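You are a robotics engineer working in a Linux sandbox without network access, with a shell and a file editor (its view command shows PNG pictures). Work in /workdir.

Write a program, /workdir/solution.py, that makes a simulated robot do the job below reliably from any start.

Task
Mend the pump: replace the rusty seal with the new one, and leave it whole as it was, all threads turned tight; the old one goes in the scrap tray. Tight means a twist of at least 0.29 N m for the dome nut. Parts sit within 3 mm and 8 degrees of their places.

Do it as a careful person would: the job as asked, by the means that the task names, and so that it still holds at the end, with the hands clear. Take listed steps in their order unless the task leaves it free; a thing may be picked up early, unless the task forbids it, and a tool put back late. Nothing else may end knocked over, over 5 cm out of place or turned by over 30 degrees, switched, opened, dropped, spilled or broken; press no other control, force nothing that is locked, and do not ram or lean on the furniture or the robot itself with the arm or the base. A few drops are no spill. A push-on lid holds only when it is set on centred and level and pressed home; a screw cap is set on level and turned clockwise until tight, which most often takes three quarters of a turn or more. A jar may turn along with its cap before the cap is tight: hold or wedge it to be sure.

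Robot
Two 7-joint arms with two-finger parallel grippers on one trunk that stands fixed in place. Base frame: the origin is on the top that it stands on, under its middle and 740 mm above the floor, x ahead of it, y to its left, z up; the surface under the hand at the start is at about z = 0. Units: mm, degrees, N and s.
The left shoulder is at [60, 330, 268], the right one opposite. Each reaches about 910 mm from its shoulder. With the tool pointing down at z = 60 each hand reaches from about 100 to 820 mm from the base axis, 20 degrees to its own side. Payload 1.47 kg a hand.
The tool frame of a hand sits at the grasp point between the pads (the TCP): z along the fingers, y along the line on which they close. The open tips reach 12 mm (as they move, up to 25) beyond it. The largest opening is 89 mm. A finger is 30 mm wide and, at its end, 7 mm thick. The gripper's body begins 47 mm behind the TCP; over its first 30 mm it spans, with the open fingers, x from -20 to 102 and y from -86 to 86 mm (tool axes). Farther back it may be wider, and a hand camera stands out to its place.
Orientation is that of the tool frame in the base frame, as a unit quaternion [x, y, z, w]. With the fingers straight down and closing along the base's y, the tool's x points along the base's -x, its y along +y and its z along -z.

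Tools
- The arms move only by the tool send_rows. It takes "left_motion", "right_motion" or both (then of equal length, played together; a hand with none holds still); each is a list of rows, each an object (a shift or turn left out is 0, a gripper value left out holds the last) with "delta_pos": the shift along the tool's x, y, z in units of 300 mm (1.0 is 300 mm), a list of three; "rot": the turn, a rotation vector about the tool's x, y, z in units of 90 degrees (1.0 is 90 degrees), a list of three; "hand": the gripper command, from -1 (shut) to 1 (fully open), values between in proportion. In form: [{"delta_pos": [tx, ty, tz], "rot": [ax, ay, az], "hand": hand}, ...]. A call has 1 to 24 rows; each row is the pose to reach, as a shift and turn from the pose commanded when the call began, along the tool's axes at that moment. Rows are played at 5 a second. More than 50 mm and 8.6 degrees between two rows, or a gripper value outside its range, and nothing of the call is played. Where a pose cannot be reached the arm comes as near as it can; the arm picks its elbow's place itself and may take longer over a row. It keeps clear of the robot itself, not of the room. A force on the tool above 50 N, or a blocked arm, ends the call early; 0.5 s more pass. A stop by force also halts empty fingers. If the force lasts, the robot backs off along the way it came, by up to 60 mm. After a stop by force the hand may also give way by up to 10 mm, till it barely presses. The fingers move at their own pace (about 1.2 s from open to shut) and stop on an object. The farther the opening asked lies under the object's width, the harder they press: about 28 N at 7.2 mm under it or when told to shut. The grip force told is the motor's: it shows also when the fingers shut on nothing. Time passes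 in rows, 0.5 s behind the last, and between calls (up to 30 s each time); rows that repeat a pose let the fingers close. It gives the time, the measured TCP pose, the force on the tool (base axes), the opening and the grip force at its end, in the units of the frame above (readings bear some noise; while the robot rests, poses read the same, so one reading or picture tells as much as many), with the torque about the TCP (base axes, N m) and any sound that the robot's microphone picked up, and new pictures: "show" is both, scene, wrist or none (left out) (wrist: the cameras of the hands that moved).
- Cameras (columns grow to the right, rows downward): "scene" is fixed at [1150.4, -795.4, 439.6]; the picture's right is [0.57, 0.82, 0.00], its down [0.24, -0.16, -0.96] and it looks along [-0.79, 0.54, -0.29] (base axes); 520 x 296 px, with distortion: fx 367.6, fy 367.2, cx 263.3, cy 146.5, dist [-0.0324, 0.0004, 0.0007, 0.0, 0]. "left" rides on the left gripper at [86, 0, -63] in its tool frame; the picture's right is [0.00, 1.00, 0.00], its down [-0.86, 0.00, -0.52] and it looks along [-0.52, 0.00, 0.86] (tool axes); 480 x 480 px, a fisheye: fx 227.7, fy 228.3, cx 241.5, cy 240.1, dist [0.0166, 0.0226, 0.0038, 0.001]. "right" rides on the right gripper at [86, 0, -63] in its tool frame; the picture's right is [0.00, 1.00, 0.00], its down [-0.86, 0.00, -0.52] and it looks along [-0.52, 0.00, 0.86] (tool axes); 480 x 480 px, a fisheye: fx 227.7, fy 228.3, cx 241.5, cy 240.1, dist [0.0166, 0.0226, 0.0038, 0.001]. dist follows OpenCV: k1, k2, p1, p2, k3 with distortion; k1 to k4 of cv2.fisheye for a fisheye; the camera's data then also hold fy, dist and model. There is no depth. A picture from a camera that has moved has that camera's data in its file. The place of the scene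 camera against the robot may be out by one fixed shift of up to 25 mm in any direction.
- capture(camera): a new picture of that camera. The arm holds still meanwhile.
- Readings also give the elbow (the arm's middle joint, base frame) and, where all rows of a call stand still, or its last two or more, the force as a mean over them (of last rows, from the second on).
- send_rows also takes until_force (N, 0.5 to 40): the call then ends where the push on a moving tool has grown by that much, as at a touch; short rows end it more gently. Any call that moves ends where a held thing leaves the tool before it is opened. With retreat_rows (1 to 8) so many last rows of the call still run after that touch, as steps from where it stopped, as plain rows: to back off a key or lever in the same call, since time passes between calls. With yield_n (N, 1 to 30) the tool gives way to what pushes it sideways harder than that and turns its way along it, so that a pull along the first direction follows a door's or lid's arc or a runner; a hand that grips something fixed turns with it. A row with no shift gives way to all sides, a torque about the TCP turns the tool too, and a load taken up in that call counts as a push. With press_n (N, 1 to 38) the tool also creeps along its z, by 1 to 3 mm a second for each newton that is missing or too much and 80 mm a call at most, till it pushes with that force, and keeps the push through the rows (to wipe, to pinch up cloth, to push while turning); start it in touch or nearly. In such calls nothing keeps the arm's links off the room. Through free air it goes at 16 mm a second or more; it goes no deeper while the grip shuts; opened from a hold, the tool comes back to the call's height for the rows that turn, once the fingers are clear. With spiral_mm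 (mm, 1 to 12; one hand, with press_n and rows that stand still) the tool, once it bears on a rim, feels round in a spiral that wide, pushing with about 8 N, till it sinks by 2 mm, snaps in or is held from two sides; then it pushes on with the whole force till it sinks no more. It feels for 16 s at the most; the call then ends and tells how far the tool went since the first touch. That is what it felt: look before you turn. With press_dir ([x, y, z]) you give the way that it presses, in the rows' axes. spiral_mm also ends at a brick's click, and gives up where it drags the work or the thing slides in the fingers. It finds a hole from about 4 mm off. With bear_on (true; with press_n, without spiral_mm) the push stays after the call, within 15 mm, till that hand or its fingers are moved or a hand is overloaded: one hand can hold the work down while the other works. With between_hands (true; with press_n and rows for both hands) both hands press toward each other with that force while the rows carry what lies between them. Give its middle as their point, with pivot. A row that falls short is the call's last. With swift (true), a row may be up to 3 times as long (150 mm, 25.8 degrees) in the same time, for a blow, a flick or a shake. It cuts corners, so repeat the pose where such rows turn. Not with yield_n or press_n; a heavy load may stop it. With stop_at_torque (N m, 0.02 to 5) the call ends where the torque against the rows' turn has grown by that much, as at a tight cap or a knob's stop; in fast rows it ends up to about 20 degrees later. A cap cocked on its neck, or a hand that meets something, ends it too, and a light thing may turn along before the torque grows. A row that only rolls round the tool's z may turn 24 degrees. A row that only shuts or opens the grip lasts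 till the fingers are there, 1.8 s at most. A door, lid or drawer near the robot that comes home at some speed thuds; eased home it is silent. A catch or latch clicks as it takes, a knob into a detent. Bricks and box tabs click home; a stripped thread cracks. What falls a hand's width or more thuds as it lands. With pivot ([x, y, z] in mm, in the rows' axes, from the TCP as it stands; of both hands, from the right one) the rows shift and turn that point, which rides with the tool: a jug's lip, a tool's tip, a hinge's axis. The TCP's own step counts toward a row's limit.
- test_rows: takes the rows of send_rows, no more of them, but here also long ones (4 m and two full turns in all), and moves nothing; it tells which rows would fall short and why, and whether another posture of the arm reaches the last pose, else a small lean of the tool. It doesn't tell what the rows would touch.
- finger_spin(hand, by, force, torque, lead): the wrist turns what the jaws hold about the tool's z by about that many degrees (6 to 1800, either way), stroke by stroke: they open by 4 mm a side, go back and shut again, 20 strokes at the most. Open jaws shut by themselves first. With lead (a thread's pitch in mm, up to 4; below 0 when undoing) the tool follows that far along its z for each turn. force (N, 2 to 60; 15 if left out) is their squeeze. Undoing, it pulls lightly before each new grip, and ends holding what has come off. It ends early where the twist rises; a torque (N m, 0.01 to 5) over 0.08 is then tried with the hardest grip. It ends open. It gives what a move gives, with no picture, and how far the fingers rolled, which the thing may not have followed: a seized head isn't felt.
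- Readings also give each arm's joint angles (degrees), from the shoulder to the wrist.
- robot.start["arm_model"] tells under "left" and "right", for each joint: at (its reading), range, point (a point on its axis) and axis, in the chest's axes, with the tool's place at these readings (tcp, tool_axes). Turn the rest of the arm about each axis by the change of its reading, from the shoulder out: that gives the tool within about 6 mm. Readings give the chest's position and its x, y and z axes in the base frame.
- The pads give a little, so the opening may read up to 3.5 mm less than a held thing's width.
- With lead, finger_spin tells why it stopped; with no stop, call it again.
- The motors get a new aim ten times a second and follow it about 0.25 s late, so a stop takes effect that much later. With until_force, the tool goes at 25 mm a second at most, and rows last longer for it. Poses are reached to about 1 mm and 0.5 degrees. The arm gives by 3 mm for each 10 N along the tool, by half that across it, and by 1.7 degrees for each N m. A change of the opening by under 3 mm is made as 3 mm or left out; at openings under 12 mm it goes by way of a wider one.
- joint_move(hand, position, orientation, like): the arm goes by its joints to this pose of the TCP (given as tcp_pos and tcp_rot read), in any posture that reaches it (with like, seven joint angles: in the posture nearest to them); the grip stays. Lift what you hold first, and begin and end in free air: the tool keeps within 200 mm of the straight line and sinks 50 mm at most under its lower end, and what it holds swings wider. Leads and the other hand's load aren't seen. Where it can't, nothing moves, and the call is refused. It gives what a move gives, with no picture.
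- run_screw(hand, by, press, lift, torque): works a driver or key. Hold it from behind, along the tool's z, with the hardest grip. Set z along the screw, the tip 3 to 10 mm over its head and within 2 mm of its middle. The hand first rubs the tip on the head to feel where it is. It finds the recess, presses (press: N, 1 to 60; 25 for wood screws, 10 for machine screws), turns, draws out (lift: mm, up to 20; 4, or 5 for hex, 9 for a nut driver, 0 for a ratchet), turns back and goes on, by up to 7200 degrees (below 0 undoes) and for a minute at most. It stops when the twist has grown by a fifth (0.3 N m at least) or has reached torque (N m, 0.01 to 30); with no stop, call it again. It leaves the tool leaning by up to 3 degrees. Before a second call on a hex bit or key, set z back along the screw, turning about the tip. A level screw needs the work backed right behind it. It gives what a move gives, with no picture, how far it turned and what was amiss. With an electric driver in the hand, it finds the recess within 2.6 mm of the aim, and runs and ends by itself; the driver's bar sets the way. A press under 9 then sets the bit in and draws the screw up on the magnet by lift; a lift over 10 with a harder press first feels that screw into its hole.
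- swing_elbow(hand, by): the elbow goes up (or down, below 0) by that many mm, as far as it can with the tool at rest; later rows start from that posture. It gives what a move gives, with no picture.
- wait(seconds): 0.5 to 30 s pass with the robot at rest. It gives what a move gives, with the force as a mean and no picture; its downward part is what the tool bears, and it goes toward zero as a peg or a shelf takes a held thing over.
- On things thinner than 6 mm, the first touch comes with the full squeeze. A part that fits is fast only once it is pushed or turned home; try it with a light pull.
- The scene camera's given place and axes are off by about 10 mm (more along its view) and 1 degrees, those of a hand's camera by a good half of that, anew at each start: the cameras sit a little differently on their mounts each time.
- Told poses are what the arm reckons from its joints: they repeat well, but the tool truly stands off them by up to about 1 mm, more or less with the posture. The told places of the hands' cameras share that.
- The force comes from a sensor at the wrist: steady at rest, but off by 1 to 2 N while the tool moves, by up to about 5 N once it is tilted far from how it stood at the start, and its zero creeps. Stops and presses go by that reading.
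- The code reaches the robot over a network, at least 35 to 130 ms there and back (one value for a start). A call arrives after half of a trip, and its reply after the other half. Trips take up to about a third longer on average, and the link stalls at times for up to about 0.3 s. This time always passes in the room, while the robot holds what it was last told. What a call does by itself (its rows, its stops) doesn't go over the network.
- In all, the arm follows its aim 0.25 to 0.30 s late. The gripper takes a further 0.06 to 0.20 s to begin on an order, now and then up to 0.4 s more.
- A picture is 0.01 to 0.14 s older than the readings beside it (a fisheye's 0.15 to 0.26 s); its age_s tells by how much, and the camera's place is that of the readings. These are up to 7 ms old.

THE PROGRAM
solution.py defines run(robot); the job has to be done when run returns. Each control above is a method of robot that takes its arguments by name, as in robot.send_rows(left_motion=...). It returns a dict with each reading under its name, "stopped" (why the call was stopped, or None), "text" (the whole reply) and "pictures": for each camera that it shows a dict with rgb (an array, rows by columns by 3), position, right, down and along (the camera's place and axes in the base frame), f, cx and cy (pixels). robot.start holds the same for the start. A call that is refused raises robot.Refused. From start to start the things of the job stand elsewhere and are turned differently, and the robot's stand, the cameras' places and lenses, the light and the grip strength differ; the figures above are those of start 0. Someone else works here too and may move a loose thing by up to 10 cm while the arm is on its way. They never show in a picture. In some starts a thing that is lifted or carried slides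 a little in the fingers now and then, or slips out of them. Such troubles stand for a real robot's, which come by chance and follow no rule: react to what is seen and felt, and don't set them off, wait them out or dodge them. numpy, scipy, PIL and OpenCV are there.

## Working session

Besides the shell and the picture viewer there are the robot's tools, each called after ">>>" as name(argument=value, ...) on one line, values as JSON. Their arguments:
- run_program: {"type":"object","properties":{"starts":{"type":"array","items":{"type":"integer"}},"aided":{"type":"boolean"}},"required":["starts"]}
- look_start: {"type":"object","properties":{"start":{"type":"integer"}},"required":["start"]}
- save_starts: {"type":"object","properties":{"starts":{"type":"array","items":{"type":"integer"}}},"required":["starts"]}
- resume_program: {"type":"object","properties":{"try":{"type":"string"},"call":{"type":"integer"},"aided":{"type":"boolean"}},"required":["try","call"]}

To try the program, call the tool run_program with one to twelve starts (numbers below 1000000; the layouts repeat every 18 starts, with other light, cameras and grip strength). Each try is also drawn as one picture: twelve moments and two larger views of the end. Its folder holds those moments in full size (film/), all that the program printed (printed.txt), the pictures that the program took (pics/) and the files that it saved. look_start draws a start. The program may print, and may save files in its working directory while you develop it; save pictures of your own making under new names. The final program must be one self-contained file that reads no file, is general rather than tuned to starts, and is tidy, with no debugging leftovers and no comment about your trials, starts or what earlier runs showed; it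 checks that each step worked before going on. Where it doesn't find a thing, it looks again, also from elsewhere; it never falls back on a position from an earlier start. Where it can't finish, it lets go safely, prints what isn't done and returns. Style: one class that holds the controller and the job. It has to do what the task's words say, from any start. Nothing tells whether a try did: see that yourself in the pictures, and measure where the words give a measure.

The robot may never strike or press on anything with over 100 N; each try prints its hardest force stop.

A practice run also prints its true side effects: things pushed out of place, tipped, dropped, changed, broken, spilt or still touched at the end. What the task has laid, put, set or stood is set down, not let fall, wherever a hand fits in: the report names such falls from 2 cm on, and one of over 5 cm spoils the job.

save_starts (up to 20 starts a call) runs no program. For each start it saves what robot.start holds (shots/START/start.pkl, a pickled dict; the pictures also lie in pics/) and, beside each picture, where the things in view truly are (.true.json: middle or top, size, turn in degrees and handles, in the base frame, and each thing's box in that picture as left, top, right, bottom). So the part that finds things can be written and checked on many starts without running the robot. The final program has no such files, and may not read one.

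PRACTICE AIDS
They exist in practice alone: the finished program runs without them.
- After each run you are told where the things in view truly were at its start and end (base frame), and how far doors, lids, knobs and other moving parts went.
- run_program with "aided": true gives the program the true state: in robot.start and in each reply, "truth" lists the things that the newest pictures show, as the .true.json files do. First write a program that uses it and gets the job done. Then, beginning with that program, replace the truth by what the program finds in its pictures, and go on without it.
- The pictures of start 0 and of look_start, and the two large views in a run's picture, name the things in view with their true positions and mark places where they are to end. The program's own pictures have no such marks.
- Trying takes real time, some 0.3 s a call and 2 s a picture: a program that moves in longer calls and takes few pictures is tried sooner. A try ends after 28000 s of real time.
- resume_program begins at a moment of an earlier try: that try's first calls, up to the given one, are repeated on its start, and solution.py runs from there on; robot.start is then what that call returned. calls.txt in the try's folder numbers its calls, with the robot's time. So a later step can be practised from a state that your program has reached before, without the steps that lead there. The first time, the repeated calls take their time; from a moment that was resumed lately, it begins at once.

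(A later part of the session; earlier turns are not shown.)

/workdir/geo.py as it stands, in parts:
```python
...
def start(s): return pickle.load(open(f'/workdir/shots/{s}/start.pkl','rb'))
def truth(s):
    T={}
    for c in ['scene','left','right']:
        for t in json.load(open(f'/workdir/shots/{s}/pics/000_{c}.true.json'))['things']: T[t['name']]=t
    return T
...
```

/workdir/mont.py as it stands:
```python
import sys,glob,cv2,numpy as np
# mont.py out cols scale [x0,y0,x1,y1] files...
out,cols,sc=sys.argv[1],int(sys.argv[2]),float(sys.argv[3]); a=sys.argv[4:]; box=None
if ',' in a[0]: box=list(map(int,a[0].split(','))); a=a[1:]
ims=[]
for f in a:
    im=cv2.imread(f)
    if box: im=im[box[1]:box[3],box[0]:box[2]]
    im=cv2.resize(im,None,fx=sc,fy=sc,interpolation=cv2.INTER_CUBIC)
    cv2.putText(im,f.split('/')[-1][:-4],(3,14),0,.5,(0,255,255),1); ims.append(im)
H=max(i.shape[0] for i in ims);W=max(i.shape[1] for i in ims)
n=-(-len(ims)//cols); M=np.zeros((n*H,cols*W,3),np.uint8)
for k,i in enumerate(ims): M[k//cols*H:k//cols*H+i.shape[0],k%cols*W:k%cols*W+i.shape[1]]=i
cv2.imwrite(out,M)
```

View /workdir/tmp.png

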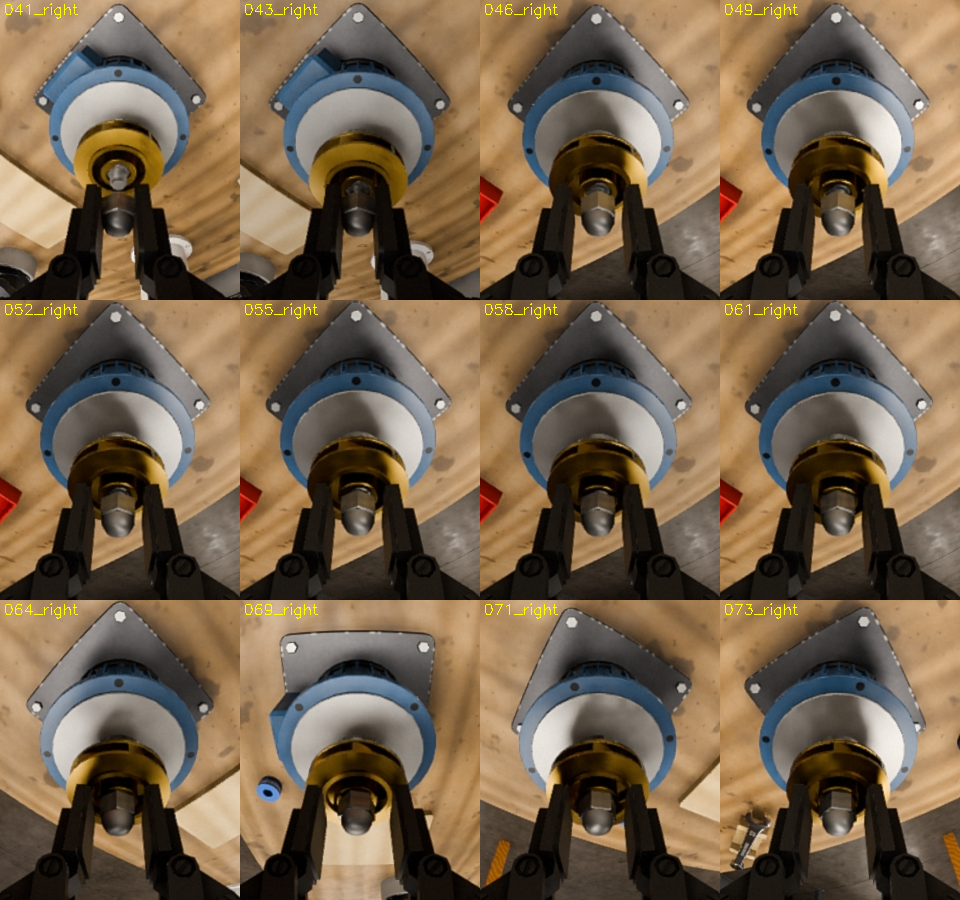

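```bash
cd /workdir && python3 -c "
from geo import *
for s in range(18):
    o=start(s); T=truth(s)
    print(s,o['left_tcp_pos'],o['left_tcp_rot'],o['right_tcp_pos'],o['right_tcp_rot'],o['pictures']['scene']['position'], {k[:6]:(v.get('centre',v.get('top'))[:2],v['yaw']) for k,v in T.items() if k in('spares board','pump spanner','scrap tray','leaflet')})
"; python3 mont.py tmp.png 4 0.95 shots/0/pics/000_left.png shots/0/pics/000_right.png shots/4/pics/000_left.png shots/4/pics/000_right.png shots/7/pics/000_left.png shots/7/pics/000_right.png shots/13/pics/000_left.png shots/13/pics/000_right.png
```

```text
0 [318.9, -25.3, 391.2] [0.0, 1.0, 0.0, 0.0] [363.7, -553.5, 435.7] [0.0, 1.0, -0.001, 0.001] [1150.4 -795.4  439.6] {'scrap ': ([537.0, -481.0], 135.0), 'leafle': ([340.0, -646.0], 136.0), 'spares': ([198.0, -85.0], 135.0)}
1 [385.6, -67.8, 316.5] [0.0, 1.0, 0.0, 0.0] [358.7, -515.9, 409.0] [0.0, 1.0, 0.0, 0.0] [1294.3 -464.7  571.4] {'scrap ': ([537.0, -481.0], 135.0), 'spares': ([198.0, -85.0], 135.0), 'leafle': ([405.0, -719.0], 152.0)}
2 [391.4, -0.1, 414.2] [0.0, 1.0, 0.001, -0.001] [347.3, -409.9, 409.8] [0.0, 1.0, 0.0, 0.0] [1162.9 -637.2  514.2] {'scrap ': ([537.0, -481.0], 135.0), 'leafle': ([300.0, -663.0], 136.0)}
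3 [319.6, -24.1, 415.3] [0.0, 1.0, 0.0, 0.001] [324.3, -463.6, 373.6] [0.0, 1.0, 0.001, 0.0] [1348.8 -502.4  379.9] {'scrap ': ([537.0, -481.0], 135.0), 'leafle': ([334.0, -604.0], 123.0), 'spares': ([294.0, -24.0], 138.0)}
4 [314.6, -59.7, 398.0] [0.0, 1.0, 0.0, 0.0] [392.9, -495.1, 370.2] [0.0, 1.0, 0.001, 0.0] [1298.4 -471.   402.5] {'scrap ': ([467.0, -410.0], 135.0), 'leafle': ([342.0, -612.0], 134.0), 'spares': ([223.0, 15.0], 152.0), 'pump s': ([542.0, -326.0], 123.0)}
5 [390.1, -35.6, 316.2] [0.0, 1.0, 0.0, 0.0] [400.7, -446.6, 441.1] [-0.002, 1.0, -0.002, -0.002] [200.7 850.8 392.7] {'scrap ': ([537.0, -481.0], 135.0), 'spares': ([204.0, -60.0], 104.0), 'leafle': ([361.0, -630.0], 144.0)}
6 [319.8, -5.4, 445.7] [0.0, 1.0, 0.0, 0.0] [336.1, -409.5, 358.8] [-0.001, 1.0, 0.0, 0.0] [1159.7 -601.9  438.8] {'scrap ': ([537.0, -481.0], 135.0), 'leafle': ([319.0, -596.0], 144.0)}
7 [317.7, -42.9, 402.3] [0.0, 1.0, 0.0, 0.0] [351.0, -530.0, 356.6] [0.0, 1.0, 0.0, 0.0] [1295.4 -521.6  457.7] {'scrap ': ([537.0, -481.0], 135.0), 'leafle': ([434.0, -691.0], 142.0), 'spares': ([188.0, -63.0], 146.0)}
8 [391.3, -16.7, 379.6] [0.0, 1.0, 0.0, 0.0] [415.6, -472.1, 442.1] [0.0, 1.0, 0.001, -0.001] [1281.5 -485.1  525.4] {'scrap ': ([537.0, -481.0], 135.0), 'spares': ([266.0, 8.0], 130.0), 'leafle': ([260.0, -650.0], 128.0)}
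9 [391.3, -11.8, 402.2] [0.0, 1.0, 0.0, 0.0] [433.7, -478.7, 392.0] [0.0, 1.0, 0.0, 0.0] [1222.7 -688.   440. ] {'scrap ': ([537.0, -481.0], 135.0), 'leafle': ([321.0, -676.0], 141.0), 'spares': ([260.0, 10.0], 113.0), 'pump s': ([627.0, -333.0], 145.0)}
10 [386.1, -65.2, 344.3] [0.0, 1.0, 0.0, 0.0] [351.4, -536.0, 371.2] [0.001, 1.0, 0.001, 0.0] [644.7 440.1 416.6] {'scrap ': ([537.0, -481.0], 135.0), 'leafle': ([294.0, -578.0], 114.0), 'spares': ([154.0, -112.0], 164.0)}
11 [388.6, -49.2, 316.5] [0.0, 1.0, 0.0, 0.001] [318.3, -429.2, 397.0] [0.0, 1.0, 0.0, -0.001] [1230.7 -505.3  338.6] {'scrap ': ([537.0, -481.0], 135.0), 'leafle': ([318.0, -593.0], 146.0), 'spares': ([198.0, -85.0], 135.0), 'pump s': ([573.0, -264.0], 136.0)}
12 [320.6, -4.6, 440.1] [0.0, 1.0, 0.0, -0.001] [424.3, -506.9, 367.6] [0.0, 1.0, 0.0, -0.001] [1204.8 -382.3  484.2] {'scrap ': ([537.0, -481.0], 135.0), 'leafle': ([334.0, -588.0], 140.0), 'pump s': ([573.0, -349.0], 145.0)}
13 [388.3, -50.4, 316.6] [0.0, 1.0, 0.0, 0.0] [355.0, -413.0, 432.1] [0.001, 1.0, 0.0, -0.001] [1219.1 -670.2  482.4] {'scrap ': ([502.0, -445.0], 135.0), 'spares': ([163.0, -49.0], 135.0), 'leafle': ([308.0, -615.0], 123.0), 'pump s': ([542.0, -316.0], 122.0)}
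14 [390.4, -29.5, 316.1] [0.0, 1.0, 0.0, -0.001] [411.4, -477.9, 416.2] [-0.001, 1.0, -0.001, 0.001] [635.5 833.8 524.6] {'scrap ': ([537.0, -481.0], 135.0), 'leafle': ([343.0, -634.0], 123.0), 'spares': ([139.0, -135.0], 148.0)}
15 [390.5, -28.5, 316.1] [0.0, 1.0, 0.0, 0.0] [402.7, -419.9, 428.0] [0.0, 1.0, 0.0, -0.001] [1297.7 -362.7  556.2] {'scrap ': ([537.0, -481.0], 135.0), 'spares': ([198.0, -85.0], 135.0), 'leafle': ([377.0, -641.0], 140.0), 'pump s': ([608.0, -296.0], 134.0)}
16 [391.2, -0.7, 411.1] [0.001, 1.0, 0.0, 0.0] [374.7, -405.6, 417.0] [-0.002, 1.0, -0.001, 0.0] [1243.4 -321.   460.2] {'scrap ': ([537.0, -481.0], 135.0), 'leafle': ([320.0, -619.0], 152.0)}
17 [391.4, -11.9, 419.4] [0.0, 1.0, 0.0, 0.0] [314.4, -438.7, 421.8] [0.0, 1.0, 0.0, 0.0] [1284.5 -411.   470.7] {'scrap ': ([537.0, -481.0], 135.0), 'leafle': ([359.0, -631.0], 139.0), 'spares': ([216.0, -29.0], 115.0)}
```

View /workdir/tmp.png

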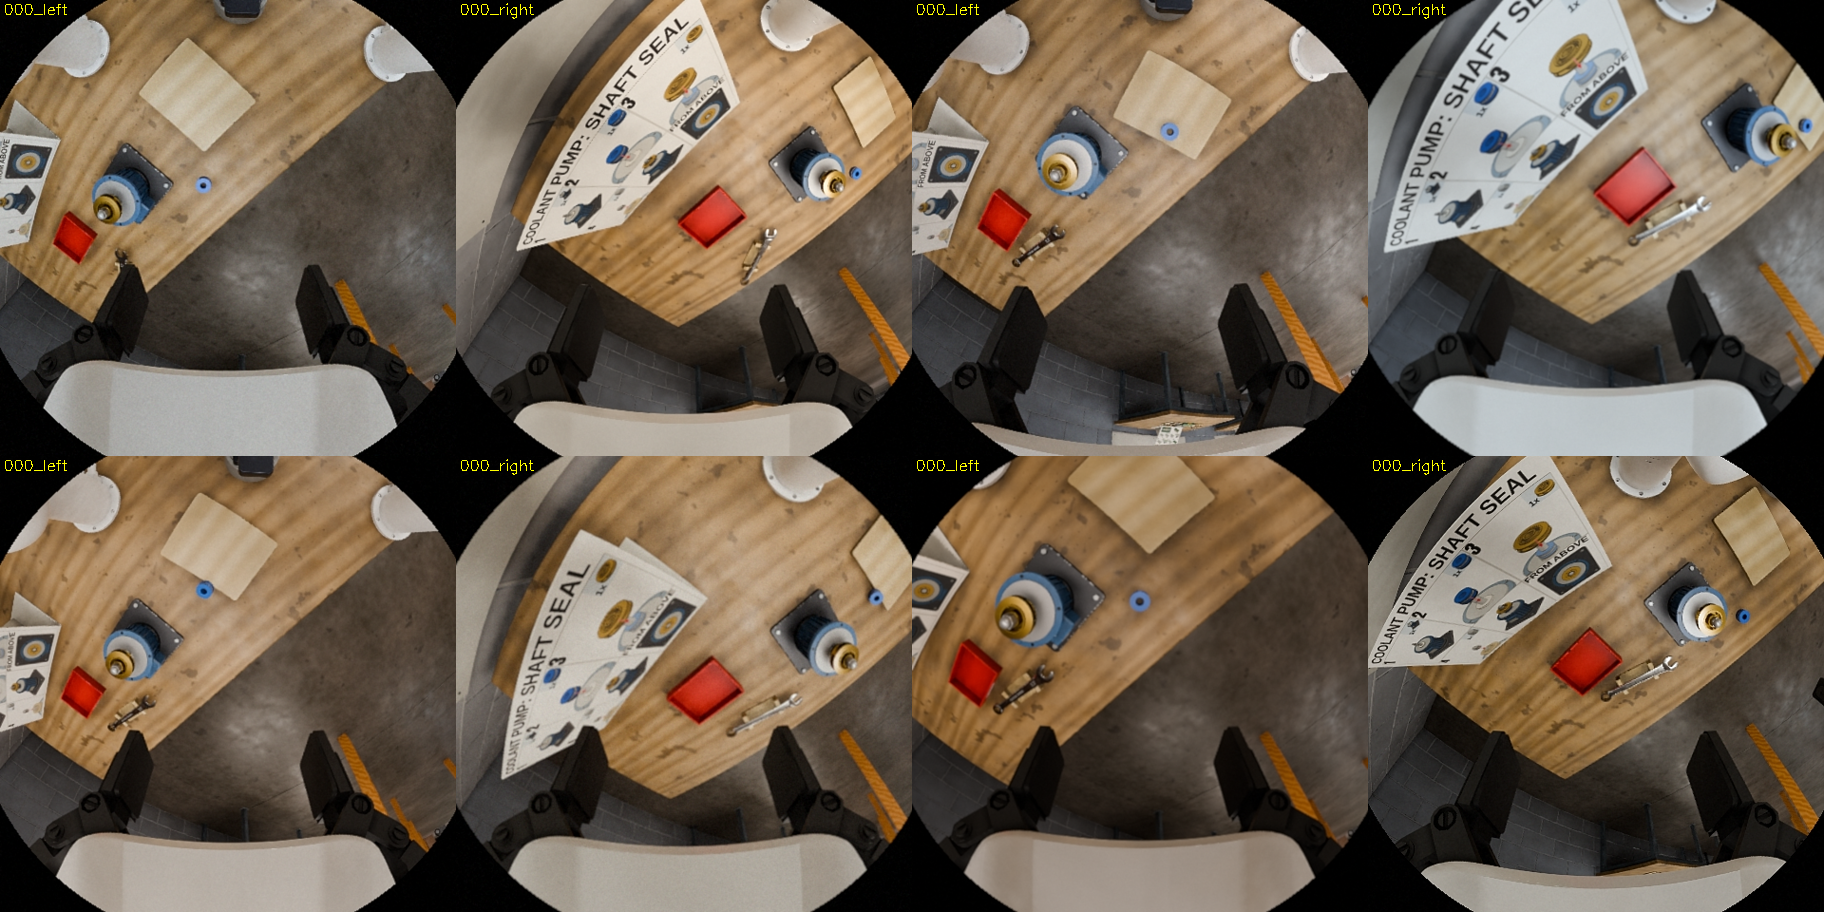

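```bash
cd /workdir && for e in 7 8 9; do echo "== e$e"; cat dev/e$e.py; done; for r in 008 009 010; do echo "=== $r"; grep -v '^   !' runs/${r}_start0/printed.txt | cut -c1-150; done
```

```text
== e7
def exp(d):
    h='right'; c=np.array([389.2,-246.7]); Y=down(135)
    def at(xy,z): return np.array([xy[0],xy[1],z])
    def creep(n,dz,tag):
        for k in range(n):
            F=np.array(d.last[h+'_force'])
            d.move(h,d.cmd[h][0]+[F[0]*.12,F[1]*.12,dz],tag=tag,hold=2)
    d.goto(h,at(c,200),Y,tag='up',step=5); d.shot(h)
    T=np.array([537.,-481])
    d.move(h,at(T,200),Y,tag='carry'); d.shot(h); d.move(h,at(T,42),Y,tag='down')
    d.move(h,at(T,22),Y,tag='touch',until_force=3,step=2); d.shot(h); d.where('rusty')
    d.move(h,d.cmd[h][0]+[0,0,.8]); d.move(h,grip=45,hold=3,tag='open'); d.move(h,at(T,90),tag='up'); d.shot(h); d.where('rusty','tray')
    d.move(h,at(T,260))
    h='left'; Y=down(-45); S=np.array([390.,-75])
    d.move(h,at(S,250),Y,tag='left',grip=60); print(d.last['left_joint angles']); d.shot(h)
    d.move(h,at(S,80),Y); d.shot(h)
    d.goto(h,at(S,27),Y,tag='low'); d.move(h,grip=0,hold=3,tag='grip'); d.shot(h)
    d.move(h,at(S,200),Y); d.move(h,at(c,200),Y); d.goto(h,at(c,183),Y,tag='over'); print(d.last['left_joint angles']); d.shot(h); d.where('new')
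    creep(10,-2.5,'ins'); d.shot(h); d.where('new')
    creep(14,-2.5,'ins'); d.shot(h); d.where('new')
== e8
def exp(d):
    h='left'; c=np.array([389.2,-246.7]); Y=down(135)
    def at(xy,z): return np.array([xy[0],xy[1],z])
    def creep(n,dz,tag):
        for k in range(n):
            F=np.array(d.last[h+'_force'])
            d.move(h,d.cmd[h][0]+[F[0]*.12,F[1]*.12,dz],tag=tag,hold=2)
    d.move(h,hold=10,press_n=30,tag='press',full=True); d.shot(h); d.where('new')
    d.move(h,hold=2,tag='rest')
    d.move(h,grip=50,hold=3,tag='open'); d.move(h,at(c,200)); d.shot(h); d.where('new')
    d.move(h,[300,150,300],down(0))
    h='right'; B=np.array([326.,-21])
    d.move(h,at(B,260),Y,grip=80); d.move(h,at(B,80),Y); d.goto(h,at(B,24),Y,tag='low'); d.move(h,grip=0,hold=3,tag='grip'); d.shot(h)
    d.move(h,at(B,200),Y); Y2=down(135+40); d.move(h,at(c,200),Y2); d.goto(h,at(c,180),Y2,tag='over'); d.shot(h); d.where('imp')
    d.move(h,at(c,160),Y2,until_force=4,step=2,tag='touch'); d.shot(h); d.where('imp')
    d.move(h,R=down(135-40),turn=4,press_n=5,stop_at_torque=.15,tag='seek',full=True); d.shot(h); d.where('imp')
    print(Rot.from_matrix(d.pose(h)[1]@DOWN).as_euler('xyz',degrees=True))
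    d.move(h,hold=15,press_n=32,tag='press',full=True); d.shot(h); d.where('imp')
    d.move(h,hold=15,press_n=32,tag='press',full=True); d.shot(h); d.where('imp')
    d.move(h,grip=75,hold=3,tag='open'); d.move(h,at(c,200),Y); d.shot(h); d.where('imp')
    A=np.array([237.,-63])
    d.move(h,at(A,200),Y,grip=40); d.move(h,at(A,80),Y); d.shot(h); d.goto(h,at(A,38.5),Y,tag='low'); d.move(h,grip=0,hold=3,tag='grip'); d.shot(h)
    d.move(h,at(A,200),Y); d.move(h,at(c,200),Y); d.goto(h,at(c,183),Y,tag='over'); d.shot(h); d.where('nut')
    d.move(h,at(c,168),Y,until_force=4,step=1,tag='touch'); d.shot(h); d.where('nut')
    for k in range(3):
        o=d.spin(h,by=900,force=30,torque=.4,lead=1.5); d.shot(h); d.where('nut','imp')
        if 'stopped:' in o['text']: break
== e9
def exp(d):
    h='left'; c=np.array([389.2,-246.7]); Y=down(135)
    def at(xy,z): return np.array([xy[0],xy[1],z])
    R=d.pose(h)[1]
    d.move(h,at(c,160),R); d.goto(h,at(c,160),R,grip=17,tag='straddle')
    d.move(h,at(c,140),until_force=4,step=2,tag='touch')
    d.move(h,hold=15,press_n=30,tag='press'); d.shot(h); d.where('new')
    d.move(h,hold=10,press_n=30,tag='press'); d.shot(h); d.where('new')
    d.move(h,at(c,200),tag='up'); d.shot(h); d.where('new')
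    d.move(h,[300,150,300],down(0))
    h='right'; B=np.array([326.,-21]); Y=down(135+90)
    d.move(h,at(B,260),Y,grip=75); d.move(h,at(B,80),Y); d.shot(h); d.move(h,at(B,45),Y); d.move(h,at(B,24),Y,tag='low',until_force=5,step=5); d.move(h,grip=0,hold=3,tag='grip'); d.shot(h)
    d.move(h,at(B,200),Y); Y2=down(225+40); d.move(h,at(c,200),Y2); d.goto(h,at(c,180),Y2,tag='over'); d.shot(h); d.where('imp')
    d.move(h,at(c,160),Y2,until_force=4,step=2,tag='touch'); d.shot(h); d.where('imp')
    d.move(h,R=down(225-40),turn=4,press_n=5,stop_at_torque=.15,tag='seek'); d.shot(h); d.where('imp')
    print(Rot.from_matrix(d.pose(h)[1]@DOWN).as_euler('xyz',degrees=True))
    d.move(h,hold=8,press_n=15,tag='press'); d.shot(h); d.where('imp')
    d.move(h,hold=15,press_n=32,tag='press'); d.shot(h); d.where('imp')
    d.move(h,grip=75,hold=3,tag='open'); d.move(h,at(c,200)); d.shot(h); d.where('imp'); Y=down(135)
    d.move(h,at(c,200),Y); d.shot(h)
    A=np.array(d.truth['dome nut']['centre'][:2])
    d.move(h,at(A,200),Y,grip=40); d.move(h,at(A,80),Y); d.shot(h);d.move(h,at(A,60),Y); d.move(h,at(A,38.5),Y,tag='low',until_force=5,step=5); d.move(h,grip=0,hold=3,tag='grip'); d.shot(h)
    d.move(h,at(A,200),Y); d.move(h,at(c,200),Y); d.goto(h,at(c,183),Y,tag='over'); d.shot(h); d.where('nut')
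    if d.last['right_gripper_width']<10: return
    d.move(h,at(c,168),Y,until_force=4,step=1,tag='touch'); d.shot(h); d.where('nut')
    for k in range(3):
        o=d.spin(h,by=900,force=30,torque=.4,lead=1.5); d.shot(h); d.where('nut','imp')
        if 'stopped:' in o['text']: break
=== 008
up [388.9, -246.7, 199.4] c [ 389.2 -246.7  200. ] F [0.1, 0.1, -0.4] T [-0.02, 0.02, 0.0] w 32.8 
carry [536.1, -481.4, 200.2] c [ 537. -481.  200.] F [-0.1, 0.2, -0.4] T [-0.04, 0.0, 0.0] w 32.8 
down [536.2, -481.7, 41.5] c [ 537. -481.   42.] F [0.0, 0.4, -0.6] T [-0.07, 0.02, 0.0] w 32.8 
touch [536.5, -481.1, 30.8] c [ 536.5 -481.1   30.8] F [0.2, 0.2, 0.4] T [-0.05, 0.01, 0.0] w 32.8 ght hand): the force on the tool changed by as muc
      T rusty seal [536.0, -482.0, 13.0] 135.0 0
open [536.5, -481.1, 31.5] c [ 536.5 -481.1   31.6] F [-0.1, 0.1, 0.1] T [-0.02, 0.0, -0.01] w 45.2 
up [536.1, -480.9, 89.3] c [ 537. -481.   90.] F [0.2, 0.3, 0.0] T [-0.05, 0.04, 0.0] w 45.2 
      T rusty seal [536.0, -482.0, 13.0] 135.0 0
      T scrap tray [537.0, -481.0, 14.0] 135.0 0
left [390.1, -75.1, 250.0] c [390. -75. 250.] F [0.5, -0.6, -0.3] T [0.06, 0.05, 0.01] w 60.1 
[52.7, 9.5, -1.9, 101.7, 0.1, 69.0, -174.1]
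low [389.8, -74.7, 26.9] c [390. -75.  27.] F [0.5, -0.1, -0.3] T [-0.01, 0.06, 0.01] w 60.1 
grip [389.8, -74.7, 26.9] c [390. -75.  27.] F [0.7, -0.1, 0.4] T [-0.01, 0.07, 0.0] w 33.5 
over [389.4, -246.6, 183.1] c [ 389.2 -246.7  183. ] F [0.4, -0.2, -1.0] T [0.0, 0.05, 0.01] w 33.5 
[57.2, 42.9, 5.2, 62.8, -3.9, 74.6, -163.0]
      T new seal [390.0, -246.0, 165.0] -23.0 0
ins [389.5, -246.2, 181.1] c [ 389.2 -246.7  180.5] F [0.3, -0.4, -0.7] T [0.03, 0.04, 0.01] w 33.5 
ins [389.6, -246.3, 178.8] c [ 389.3 -246.8  178. ] F [0.5, -0.2, -1.1] T [-0.01, 0.06, 0.01] w 33.5 
ins [389.4, -246.3, 176.2] c [ 389.3 -246.8  175.5] F [0.4, -0.7, -0.3] T [0.08, 0.05, 0.01] w 33.5 
ins [390.2, -246.7, 173.5] c [ 389.4 -246.9  173. ] F [0.3, -0.2, -0.6] T [-0.01, 0.04, 0.01] w 33.5 
ins [390.2, -246.7, 170.0] c [ 389.4 -246.9  170.5] F [0.5, -0.2, -0.5] T [0.0, 0.06, 0.01] w 33.5 
ins [389.7, -247.5, 167.7] c [ 389.5 -246.9  168. ] F [0.4, -0.1, -0.4] T [-0.01, 0.05, 0.02] w 33.5 
ins [389.0, -247.4, 167.1] c [ 389.5 -246.9  165.5] F [-1.3, 0.1, 2.4] T [0.03, 0.09, 0.02] w 33.5 
ins [388.6, -247.4, 166.7] c [ 389.4 -246.9  163. ] F [-2.1, 1.1, 5.0] T [0.08, 0.12, 0.01] w 33.5 
ins [388.5, -247.4, 164.5] c [ 389.1 -246.8  160.5] F [-1.6, 1.6, 5.1] T [0.0, 0.14, 0.0] w 33.5 
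ins [388.5, -247.4, 164.5] c [ 388.9 -246.6  158. ] F [-2.5, 2.9, 7.7] T [0.03, 0.12, 0.01] w 33.5 
      T new seal [389.0, -248.0, 147.0] -23.0 0
ins [388.4, -247.4, 162.6] c [ 388.6 -246.3  155.5] F [-2.4, 3.2, 9.0] T [0.02, 0.14, 0.02] w 33.5 
ins [388.4, -247.4, 162.6] c [ 388.3 -245.9  153. ] F [-1.9, 2.8, 11.0] T [0.04, 0.1, 0.01] w 33.5 
ins [388.7, -247.4, 160.8] c [ 388.1 -245.5  150.5] F [-2.7, 2.1, 12.8] T [0.09, 0.12, 0.02] w 33.5 
ins [388.7, -247.4, 160.3] c [ 387.8 -245.3  148. ] F [-2.0, 1.7, 14.3] T [0.05, 0.09, -0.01] w 33.5 
ins [388.8, -247.8, 158.0] c [ 387.6 -245.1  145.5] F [-1.1, 0.7, 13.8] T [0.01, 0.09, -0.04] w 33.1 
ins [388.8, -247.6, 156.4] c [ 387.4 -245.   143. ] F [-0.2, 0.2, 14.6] T [0.03, 0.13, 0.0] w 33.1 
ins [388.9, -247.7, 154.4] c [ 387.4 -245.   140.5] F [-1.2, 0.9, 15.7] T [0.05, 0.04, 0.02] w 33.1 
ins [388.7, -247.5, 152.3] c [ 387.3 -244.9  138. ] F [-1.1, 1.4, 15.8] T [0.01, 0.1, 0.02] w 33.1 
ins [388.9, -247.8, 149.4] c [ 387.1 -244.7  135.5] F [-0.9, 1.4, 15.6] T [0.01, 0.11, 0.01] w 33.1 
ins [388.8, -247.7, 147.3] c [ 387.  -244.5  133. ] F [-1.5, 1.3, 15.9] T [0.03, 0.02, 0.01] w 33.1 
ins [388.6, -247.7, 143.8] c [ 386.8 -244.4  130.5] F [0.1, -0.4, 15.1] T [-0.04, 0.0, 0.02] w 33.1 
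ins [389.0, -247.6, 141.4] c [ 386.8 -244.4  128. ] F [-1.2, 1.4, 15.8] T [0.05, 0.09, 0.02] w 33.1 
ins [388.7, -247.6, 138.9] c [ 386.7 -244.3  125.5] F [0.4, -0.8, 15.2] T [0.01, 0.03, 0.02] w 33.1 
ins [388.9, -247.6, 136.6] c [ 386.8 -244.3  123. ] F [0.3, -1.0, 15.0] T [0.02, 0.0, 0.02] w 33.1 
      T new seal [389.0, -247.0, 121.0] -18.0 0
=== 009
## press t: 407.1 | right_tcp_pos: [536.2, -481.0, 260.1] | right_tcp_rot: [0.924, -0.383, -0.001, 0.002] | right_force: [0.0, 0.0, 0.2] | right_mean 
press [388.4, -247.4, 131.0] c [ 388.4 -247.4  131. ] F [-6.0, 10.6, 29.5] T [0.14, 0.21, 0.01] w 32.8 
      T new seal [389.0, -248.0, 118.0] -16.0 1
rest [388.4, -247.4, 131.0] c [ 388.4 -247.4  131. ] F [-6.2, 10.5, 29.3] T [0.17, 0.19, 0.01] w 32.8 
open [388.4, -247.4, 131.0] c [ 388.4 -247.4  131. ] F [0.3, 0.0, -0.4] T [-0.03, 0.03, 0.02] w 49.9 
      T new seal [389.0, -248.0, 118.0] -16.0 0
low [325.7, -22.2, 24.9] c [326. -21.  24.] F [-3.3, -10.3, 23.7] T [-0.86, 0.75, 0.14] w 85.0 
grip [328.0, -16.5, 22.5] c [328.  -16.5  22.5] F [-0.6, -1.1, 4.2] T [-0.11, 0.13, 0.01] w 61.6 ght hand): the held thing left the tool; the comma
over [389.0, -246.8, 180.1] c [ 389.2 -246.7  180. ] F [-0.1, 0.0, 0.3] T [-0.01, 0.0, 0.0] w 0.0 
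      T impeller [328.0, -22.0, 9.0] 132.0 0
touch [389.1, -246.9, 177.0] c [ 389.1 -246.9  177. ] F [0.1, 0.0, 0.4] T [-0.01, 0.02, 0.0] w 0.0 ght hand): the force on the tool changed by as muc
      T impeller [328.0, -22.0, 9.0] 132.0 0
## seek t: 440.9 | right_tcp_pos: [389.5, -247.2, 177.0] | right_tcp_rot: [0.74, -0.673, 0.002, -0.003] | right_force: [-2.4, -0.5, 5.2] | right_ft_to
seek [389.5, -247.2, 177.0] c [ 389.5 -247.2  177. ] F [-2.4, -0.5, 5.2] T [0.0, 0.08, 0.02] w 0.0 
      T impeller [328.0, -22.0, 9.0] 132.0 0
[-0.41 -0.06 95.43]
## press t: 444.8 | right_tcp_pos: [389.5, -247.2, 177.0] | right_tcp_rot: [0.739, -0.674, 0.002, -0.002] | right_force: [-13.5, -4.7, 30.3] | right_m
press [389.5, -247.2, 177.0] c [ 389.5 -247.2  177. ] F [-13.5, -4.7, 30.3] T [-0.14, 0.47, 0.03] w 0.0 
      T impeller [328.0, -22.0, 9.0] 132.0 0
## press t: 448.7 | right_tcp_pos: [389.6, -247.2, 177.0] | right_tcp_rot: [0.739, -0.674, 0.001, -0.001] | right_force: [-16.6, -3.4, 33.3] | right_m
press [389.6, -247.2, 177.0] c [ 389.6 -247.2  177. ] F [-16.6, -3.4, 33.3] T [-0.11, 0.52, -0.01] w 0.0 
      T impeller [328.0, -22.0, 9.0] 132.0 0
open [389.5, -247.1, 176.5] c [ 389.6 -247.2  177. ] F [0.0, 0.0, 0.2] T [-0.01, 0.02, 0.0] w 75.3 
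      T impeller [328.0, -22.0, 9.0] 132.0 0
low [237.5, -62.4, 39.2] c [237.  -63.   38.5] F [0.0, 0.0, 0.3] T [-0.02, 0.01, -0.01] w 40.6 
grip [237.6, -62.3, 39.3] c [237.  -63.   38.5] F [-0.2, 0.1, 0.7] T [0.02, -0.02, -0.01] w 17.2 
over [389.2, -246.9, 182.8] c [ 389.2 -246.7  183. ] F [-0.2, 0.1, 0.1] T [-0.03, -0.03, 0.0] w 0.0 
      T dome nut [297.0, -147.0, 9.0] 107.0 90
touch [389.3, -246.7, 177.0] c [ 389.3 -246.7  177. ] F [-0.5, 0.0, 1.0] T [-0.03, -0.01, 0.0] w 0.0 ght hand): the force on the tool changed by as mu
      T dome nut [297.0, -147.0, 9.0] 107.0 90
## spin {'by': 900, 'force': 30, 'torque': 0.4, 'lead': 1.5} t: 475.6 | right_tcp_pos: [389.3, -246.7, 177.0] | right_tcp_rot: [0.924, -0.382, 0.0, 0.
      T impeller [328.0, -22.0, 9.0] 132.0 0
      T dome nut [297.0, -147.0, 9.0] 107.0 90
=== 010
straddle [387.1, -245.5, 157.9] c [ 389.2 -246.7  160. ] F [-9.1, 4.7, -15.2] T [0.15, 0.25, -0.01] w 32.8 
touch [387.1, -245.5, 158.0] c [ 387.1 -245.5  158. ] F [-0.2, 0.4, -0.8] T [-0.05, 0.05, 0.0] w 32.8 ft hand): the force on the tool changed by as mu
press [387.9, -247.1, 130.5] c [ 387.9 -247.1  130.5] F [-7.4, 13.1, 30.5] T [0.31, 0.19, -0.02] w 32.8 
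      T new seal [389.0, -248.0, 115.0] -15.0 0
press [387.9, -247.1, 130.6] c [ 387.9 -247.1  130.6] F [-7.1, 13.0, 30.3] T [0.32, 0.21, -0.01] w 32.8 
      T new seal [389.0, -248.0, 115.0] -15.0 0
up [389.3, -245.9, 178.6] c [ 389.2 -246.7  200. ] F [0.2, 0.2, -0.6] T [-0.06, 0.01, 0.02] w 32.8 
      T new seal [391.0, -247.0, 163.0] -15.0 0
low [325.5, -21.4, 23.7] c [326. -21.  24.] F [0.0, -0.1, 0.2] T [0.0, 0.01, 0.0] w 75.3 
grip [325.6, -21.2, 24.0] c [326. -21.  24.] F [-0.2, -0.3, 0.5] T [0.03, -0.02, 0.01] w 56.2 
over [388.7, -246.5, 179.8] c [ 389.2 -246.7  180. ] F [0.0, 0.0, -1.5] T [-0.01, 0.01, 0.0] w 56.2 
      T impeller [388.0, -246.0, 165.0] 175.0 0
touch [389.1, -246.8, 174.1] c [ 389.1 -246.8  174.1] F [0.0, -1.5, -0.3] T [-0.09, -0.04, 0.0] w 56.2 ght hand): the force on the tool changed by as 
      T impeller [389.0, -246.0, 160.0] 175.0 0
seek [389.6, -246.4, 170.4] c [ 389.6 -246.4  170.4] F [-0.1, -0.1, -1.7] T [0.0, 0.0, -0.01] w 56.2 
      T impeller [390.0, -247.0, 153.0] 95.0 0
[   0.01    0.23 -174.84]
press [389.7, -246.4, 167.6] c [ 389.7 -246.4  167.6] F [-7.8, -2.2, 13.3] T [-0.05, 0.21, 0.0] w 56.2 
      T impeller [390.0, -247.0, 150.0] 95.0 0
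press [393.6, -246.0, 122.0] c [ 393.6 -246.   122. ] F [-1.8, -0.4, 1.7] T [-0.08, 0.02, -0.01] w 54.2 ight hand): the force on the tool passed its l
      T impeller [390.0, -246.0, 151.0] 95.0 15
open [393.5, -245.6, 121.1] c [ 393.6 -246.   122. ] F [-0.1, -0.1, 0.5] T [-0.01, -0.01, 0.0] w 75.3 
      T impeller [390.0, -246.0, 150.0] 95.0 12
low [237.4, -62.6, 37.5] c [237.  -63.   38.5] F [-0.3, 0.2, 0.5] T [-0.04, -0.03, 0.0] w 40.2 
grip [237.6, -62.4, 37.8] c [237.  -63.   38.5] F [0.1, 0.4, 1.6] T [0.03, -0.03, 0.0] w 16.8 
over [389.7, -246.9, 184.2] c [ 389.2 -246.7  183. ] F [-0.3, -2.2, 10.8] T [-0.14, -0.02, 0.01] w 0.0 
      T dome nut [209.0, -141.0, 21.0] 167.0 90
```

```bash
cd /workdir && ls runs && cat dev/e5.py dev/e6.py; for r in 007; do echo "=== $r"; grep -v '^   !' runs/${r}_start0/printed.txt | cut -c1-130 | head -90; done; grep -v '^   !' runs/012_start1/printed.txt | head -20 | cut -c1-130
```

```text
002_start0
003_start0
004_start0
005_start0
006_start0
007_start0
008_start0
009_start0
010_start0
011_start0
012_start1
013_start0
def exp(d):
    h='right'; c=np.array([389.,-247]); Y=down(135)
    def at(xy,z): return [xy[0],xy[1],z]
    d.move(h,at(c,147.),Y,hold=2); d.move(h,at(c,147.),Y,hold=2);d.move(h,grip=0,hold=3,tag='grip imp')
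    for k in range(22):
        F=np.array(d.last[h+'_force'])
        d.move(h,d.cmd[h][0]+[F[0]*.15,F[1]*.15,1. if k>1 else 0],tag='lift imp',hold=2)
        if k%4==3: d.shot(h); d.where('imp')
    d.shot(h); d.where('imp','rusty')
def exp(d):
    h='right'; c=np.array([389.2,-246.7]); Y=down(135)
    def at(xy,z): return [xy[0],xy[1],z]
    def creep(n,dz,tag):
        for k in range(n):
            F=np.array(d.last[h+'_force'])
            d.move(h,d.cmd[h][0]+[F[0]*.12,F[1]*.12,dz],tag=tag,hold=2)
    d.move(h,at(c,200),Y,tag='up',step=5); d.shot(h); d.where('imp')
    d.move(h,at(c,178),Y,tag='over',hold=2)
    creep(8,-2.5,'ins'); d.shot(h); d.where('imp')
    creep(8,-1.5,'ins'); d.shot(h); d.where('imp')
    creep(5,-1.5,'ins'); d.shot(h); d.where('imp')
    d.move(h,d.pose(h)[0],tag='relax',hold=2); d.shot(h); d.where('imp')
    creep(11,2,'out'); d.shot(h); d.where('imp')
    d.move(h,at(c,200),Y,tag='up',step=5); d.shot(h); d.where('imp')
    B=np.array([330.,-20])
    d.move(h,at(B,200),Y,tag='carry'); d.move(h,at(B,36),Y,tag='down')
    d.move(h,at(B,18),Y,tag='touch',until_force=3,step=2); d.shot(h); d.where('imp')
    d.move(h,grip=80,hold=3,tag='open'); d.move(h,at(B,70),tag='up'); d.shot(h); d.where('imp')
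    d.move(h,at(B,200),grip=55); d.move(h,at(c,200)); d.move(h,at(c,170)); d.shot(h)
    d.move(h,at(c,131.5),hold=2); d.shot(h); d.move(h,grip=0,hold=3,tag='grip seal'); d.shot(h)
    creep(14,1.5,'seal out'); d.shot(h); d.where('rusty')
=== 007
up [387.8, -246.1, 196.4] c [ 389.2 -246.7  200. ] F [0.3, 0.2, -1.7] T [-0.04, 0.06, 0.0] w 56.2 
      T impeller [387.0, -247.0, 182.0] 135.0 0
over [387.3, -246.3, 174.0] c [ 389.2 -246.7  178. ] F [0.2, 0.4, -1.5] T [-0.04, 0.03, -0.01] w 56.2 
ins [388.0, -246.4, 171.2] c [ 389.2 -246.7  175.5] F [0.6, 0.8, -1.9] T [-0.04, 0.02, 0.01] w 56.2 
ins [387.7, -246.4, 168.8] c [ 389.3 -246.6  173. ] F [0.3, 0.4, -1.8] T [-0.05, 0.02, 0.01] w 56.2 
ins [387.9, -246.4, 166.0] c [ 389.3 -246.5  170.5] F [0.2, 0.3, -1.7] T [-0.04, 0.03, 0.0] w 56.2 
ins [388.1, -246.5, 164.1] c [ 389.4 -246.5  168. ] F [0.8, 0.2, -0.8] T [-0.08, 0.01, 0.0] w 56.2 
ins [389.1, -246.5, 163.0] c [ 389.5 -246.4  165.5] F [2.6, -0.5, 1.7] T [-0.1, -0.06, 0.0] w 56.2 
ins [389.2, -246.5, 161.7] c [ 389.8 -246.5  163. ] F [1.6, -1.9, 4.2] T [-0.1, 0.01, 0.01] w 56.2 
ins [389.3, -246.4, 160.7] c [ 390.  -246.7  160.5] F [0.2, -0.5, 8.1] T [-0.1, 0.04, 0.01] w 56.2 
ins [389.4, -246.5, 159.4] c [ 390.  -246.8  158. ] F [0.5, -0.5, 8.8] T [-0.07, 0.07, 0.0] w 56.2 
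      T impeller [389.0, -247.0, 145.0] 135.0 0
ins [389.5, -246.5, 159.1] c [ 390.  -246.9  156.5] F [-3.5, 0.3, 13.0] T [-0.06, 0.14, -0.01] w 56.2 
ins [389.5, -246.5, 158.9] c [ 389.6 -246.8  155. ] F [-2.8, -1.3, 14.5] T [-0.1, 0.11, -0.01] w 56.2 
ins [389.4, -246.4, 156.9] c [ 389.3 -247.   153.5] F [-3.1, -1.8, 15.2] T [-0.08, 0.12, 0.0] w 56.2 
ins [389.4, -246.3, 156.8] c [ 388.9 -247.2  152. ] F [-4.3, -1.5, 17.1] T [-0.14, 0.14, -0.01] w 56.2 
ins [389.4, -246.4, 156.7] c [ 388.4 -247.4  150.5] F [-3.6, -1.7, 19.8] T [-0.11, 0.1, 0.0] w 56.2 
ins [389.5, -246.6, 156.0] c [ 388.  -247.6  149. ] F [-3.9, -2.1, 20.6] T [-0.1, 0.13, -0.02] w 56.2 
ins [389.5, -246.7, 154.5] c [ 387.5 -247.8  147.5] F [-3.0, -0.1, 20.1] T [-0.04, 0.1, 0.0] w 56.2 
ins [389.2, -246.7, 153.0] c [ 387.1 -247.8  146. ] F [-0.7, -1.3, 19.5] T [-0.07, 0.05, -0.01] w 56.2 
      T impeller [389.0, -247.0, 139.0] 135.0 1
ins [389.3, -246.6, 151.7] c [ 387.1 -248.   144.5] F [-0.5, -1.1, 19.5] T [-0.1, 0.04, 0.0] w 56.2 
ins [389.4, -246.8, 149.9] c [ 387.  -248.1  143. ] F [-2.3, 0.2, 19.7] T [-0.05, 0.07, 0.01] w 56.2 
ins [389.4, -246.7, 148.2] c [ 386.7 -248.1  141.5] F [-0.9, -1.3, 19.5] T [-0.09, 0.04, 0.01] w 56.2 
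ins [389.4, -246.8, 147.3] c [ 386.6 -248.3  140. ] F [-0.2, 0.7, 19.5] T [-0.07, 0.0, 0.0] w 56.2 
ins [389.4, -246.8, 147.1] c [ 386.6 -248.2  138.5] F [-1.0, 0.5, 21.6] T [-0.07, 0.06, 0.01] w 56.2 
      T impeller [389.0, -248.0, 133.0] 135.0 1
relax [389.5, -246.8, 147.1] c [ 389.4 -246.8  147.1] F [-0.2, -0.5, 7.9] T [-0.03, -0.06, 0.02] w 56.2 
      T impeller [389.0, -248.0, 133.0] 135.0 1
out [389.5, -246.8, 147.1] c [ 389.4 -246.9  149.1] F [2.2, 0.2, 3.4] T [-0.03, -0.09, 0.01] w 56.2 
out [389.5, -246.8, 147.1] c [ 389.6 -246.8  151.1] F [4.8, 0.8, -1.3] T [-0.04, -0.15, -0.01] w 56.2 
out [389.5, -246.8, 147.1] c [ 390.2 -246.7  153.1] F [5.8, -0.5, -4.8] T [-0.03, -0.16, 0.0] w 56.2 
out [389.5, -246.8, 147.1] c [ 390.9 -246.8  155.1] F [6.1, 1.6, -8.6] T [-0.03, -0.17, -0.01] w 56.2 
out [389.5, -246.8, 147.1] c [ 391.6 -246.6  157.1] F [7.3, 0.3, -12.2] T [-0.05, -0.14, 0.0] w 56.2 
out [389.5, -246.8, 147.2] c [ 392.5 -246.6  159.1] F [7.5, 2.2, -15.8] T [-0.02, -0.12, 0.01] w 56.2 
out [389.4, -246.9, 147.3] c [ 393.4 -246.3  161.1] F [6.0, 2.2, -18.4] T [0.0, -0.14, -0.01] w 56.2 
out [389.4, -246.8, 147.4] c [ 394.1 -246.   163.1] F [6.9, 0.7, -21.8] T [0.0, -0.14, -0.02] w 56.2 
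out [389.3, -246.7, 147.9] c [ 395.  -246.   165.1] F [6.6, 2.8, -24.3] T [0.01, -0.15, -0.01] w 56.2 
out [389.6, -246.4, 149.5] c [ 395.8 -245.6  167.1] F [4.0, 2.1, -23.6] T [-0.01, -0.08, 0.0] w 56.2 
out [389.4, -246.6, 152.0] c [ 396.2 -245.4  169.1] F [3.8, 1.6, -23.5] T [0.01, -0.05, -0.01] w 56.2 
      T impeller [389.0, -247.0, 138.0] 135.0 1
up [387.8, -246.8, 195.4] c [ 389.2 -246.7  200. ] F [0.2, 0.2, -1.7] T [-0.04, 0.03, 0.0] w 56.2 
      T impeller [388.0, -248.0, 182.0] 135.0 0
carry [328.9, -20.8, 196.6] c [330. -20. 200.] F [0.3, 0.1, -1.7] T [-0.03, 0.04, 0.01] w 56.2 
down [327.2, -19.0, 33.0] c [330. -20.  36.] F [0.1, 0.0, -1.6] T [-0.02, 0.02, 0.0] w 56.2 
touch [327.1, -19.1, 26.1] c [327.1 -19.1  26.1] F [0.2, 0.0, 0.4] T [-0.08, 0.08, 0.01] w 56.2 ght hand): the force on the tool c
      T impeller [327.0, -20.0, 12.0] 135.0 0
open [327.3, -18.8, 26.9] c [327.1 -19.1  26.1] F [0.9, 0.6, 2.0] T [-0.08, 0.07, 0.0] w 80.0 
up [329.8, -21.0, 69.5] c [330. -20.  70.] F [0.1, 0.3, -0.1] T [-0.07, 0.03, -0.01] w 79.6 
      T impeller [326.0, -21.0, 9.0] 135.0 0
grip seal [389.2, -246.6, 132.6] c [ 389.2 -246.7  131.5] F [1.9, 2.0, 0.3] T [-0.01, -0.01, 0.0] w 32.8 
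seal out [389.2, -246.6, 132.6] c [ 389.4 -246.5  133. ] F [1.1, 0.5, -2.3] T [-0.02, -0.04, 0.01] w 32.8 
seal out [389.2, -246.6, 132.6] c [ 389.6 -246.4  134.5] F [3.3, 0.8, -7.4] T [0.04, -0.06, 0.01] w 32.8 
seal out [389.2, -246.7, 132.7] c [ 390.  -246.3  136. ] F [4.2, 1.1, -9.5] T [0.01, -0.07, 0.01] w 32.8 
seal out [389.1, -246.7, 132.8] c [ 390.5 -246.2  137.5] F [3.2, 3.0, -10.8] T [0.04, -0.08, -0.02] w 32.8 
seal out [389.0, -246.6, 133.3] c [ 390.8 -245.8  139. ] F [4.0, 1.6, -13.6] T [0.03, -0.08, -0.01] w 32.8 
seal out [389.1, -246.6, 134.8] c [ 391.3 -245.6  140.5] F [4.4, 1.4, -13.8] T [0.02, -0.08, -0.01] w 32.8 
seal out [389.7, -246.7, 137.9] c [ 391.9 -245.5  142. ] F [-2.6, -0.3, -12.1] T [-0.01, 0.08, -0.01] w 32.8 
seal out [389.7, -246.5, 139.1] c [ 391.5 -245.5  143.5] F [-2.1, 0.2, -12.9] T [-0.03, 0.05, 0.0] w 32.8 
seal out [389.7, -246.5, 140.7] c [ 391.3 -245.5  145. ] F [-2.3, 0.1, -13.2] T [0.0, 0.02, 0.0] w 32.8 
seal out [389.6, -246.2, 142.5] c [ 391.  -245.5  146.5] F [-0.2, -2.4, -13.0] T [-0.06, 0.03, -0.02] w 32.8 
seal out [389.8, -246.3, 144.9] c [ 391.  -245.7  148. ] F [-2.8, -1.0, -10.7] T [-0.09, 0.06, -0.01] w 32.8 
seal out [389.6, -246.1, 150.5] c [ 390.7 -245.9  149.5] F [-5.0, -1.4, -2.3] T [-0.01, 0.08, -0.01] w 32.8 
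seal out [389.7, -246.3, 153.3] c [ 390.1 -246.   151. ] F [-4.2, 0.0, -1.9] T [-0.05, 0.11, 0.0] w 32.8 
seal out [389.8, -246.2, 154.7] c [ 389.5 -246.   152.5] F [-4.2, 1.1, -1.7] T [0.01, 0.12, -0.01] w 32.8 
      T rusty seal [389.0, -247.0, 137.0] 135.0 0
grip [388.8, -247.3, 142.5] c [ 389. -247.  143.] F [0.4, 0.1, 0.5] T [-0.03, 0.13, 0.04] w 56.0 
pull [388.8, -247.3, 142.5] c [ 389. -247.  145.] F [3.3, 0.6, -6.0] T [0.07, -0.07, 0.01] w 56.0 
pull [388.8, -247.3, 142.5] c [ 389.4 -246.9  147. ] F [4.0, 0.6, -9.6] T [-0.04, -0.03, 0.0] w 56.0 
pull [388.8, -247.3, 142.5] c [ 389.9 -246.8  149. ] F [4.5, 1.6, -13.7] T [0.03, -0.01, 0.04] w 56.0 
pull [388.8, -247.3, 142.5] c [ 390.5 -246.7  151. ] F [7.5, 2.3, -18.8] T [0.01, -0.15, -0.02] w 56.0 
pull [388.8, -247.3, 142.7] c [ 391.4 -246.4  153. ] F [7.0, 0.7, -21.6] T [-0.02, -0.03, 0.04] w 56.0 
pull [388.8, -247.3, 142.7] c [ 392.2 -246.3  155. ] F [6.6, 1.7, -25.6] T [0.05, -0.19, -0.06] w 56.0 
pull [388.5, -247.1, 143.7] c [ 393.  -246.1  157. ] F [3.7, 0.1, -26.4] T [0.05, -0.07, -0.1] w 56.0 
pull [388.5, -247.1, 143.7] c [ 393.4 -246.1  159. ] F [6.5, 0.4, -31.7] T [0.03, -0.19, -0.11] w 56.0 
pull [388.5, -247.1, 143.8] c [ 394.2 -246.   161. ] F [6.4, 1.1, -35.1] T [0.11, -0.2, -0.07] w 56.0 
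pull [388.4, -247.3, 146.3] c [ 395.  -245.9  163. ] F [-1.4, 1.9, -35.8] T [0.19, -0.13, -0.08] w 56.0 
pull [388.4, -247.3, 146.3] c [ 394.8 -245.7  165. ] F [1.0, 2.6, -39.6] T [0.18, -0.15, -0.07] w 56.0 
pull [388.4, -247.2, 146.6] c [ 394.9 -245.4  167. ] F [3.8, 1.3, -44.1] T [-0.02, -0.02, -0.06] w 56.0 
pull [389.1, -248.3, 155.3] c [ 389.1 -248.3  155.3] F [-9.5, -0.2, 4.5] T [-0.09, 0.27, 0.02] w 56.0 ght hand): the force on the 
grip nut [388.7, -248.4, 168.8] c [ 389.  -247.   168.5] F [-1.0, -1.8, -0.1] T [0.05, 0.17, -0.02] w 16.8 
tighten 1 [388.7, -248.3, 168.9] c [ 389.  -247.   168.5] F [-1.2, -3.5, 0.5] T [-0.02, 0.05, 0.25] w 17.2 
tighten 2 [388.6, -248.1, 168.9] c [ 389.  -247.   168.5] F [-0.8, -3.6, 0.2] T [-0.02, 0.03, 0.33] w 17.2 
tighten 3 [388.6, -248.2, 168.9] c [ 389.  -247.   168.5] F [-1.2, -2.8, 0.4] T [-0.08, -0.03, 0.34] w 17.6 
tighten 4 [388.6, -248.2, 168.9] c [ 389.  -247.   168.5] F [-0.7, -0.6, 0.5] T [-0.01, -0.03, 0.29] w 17.6 
tighten 5 [388.6, -248.2, 168.9] c [ 389.  -247.   168.5] F [0.3, -0.2, 0.5] T [0.04, -0.07, 0.29] w 18.0 
```

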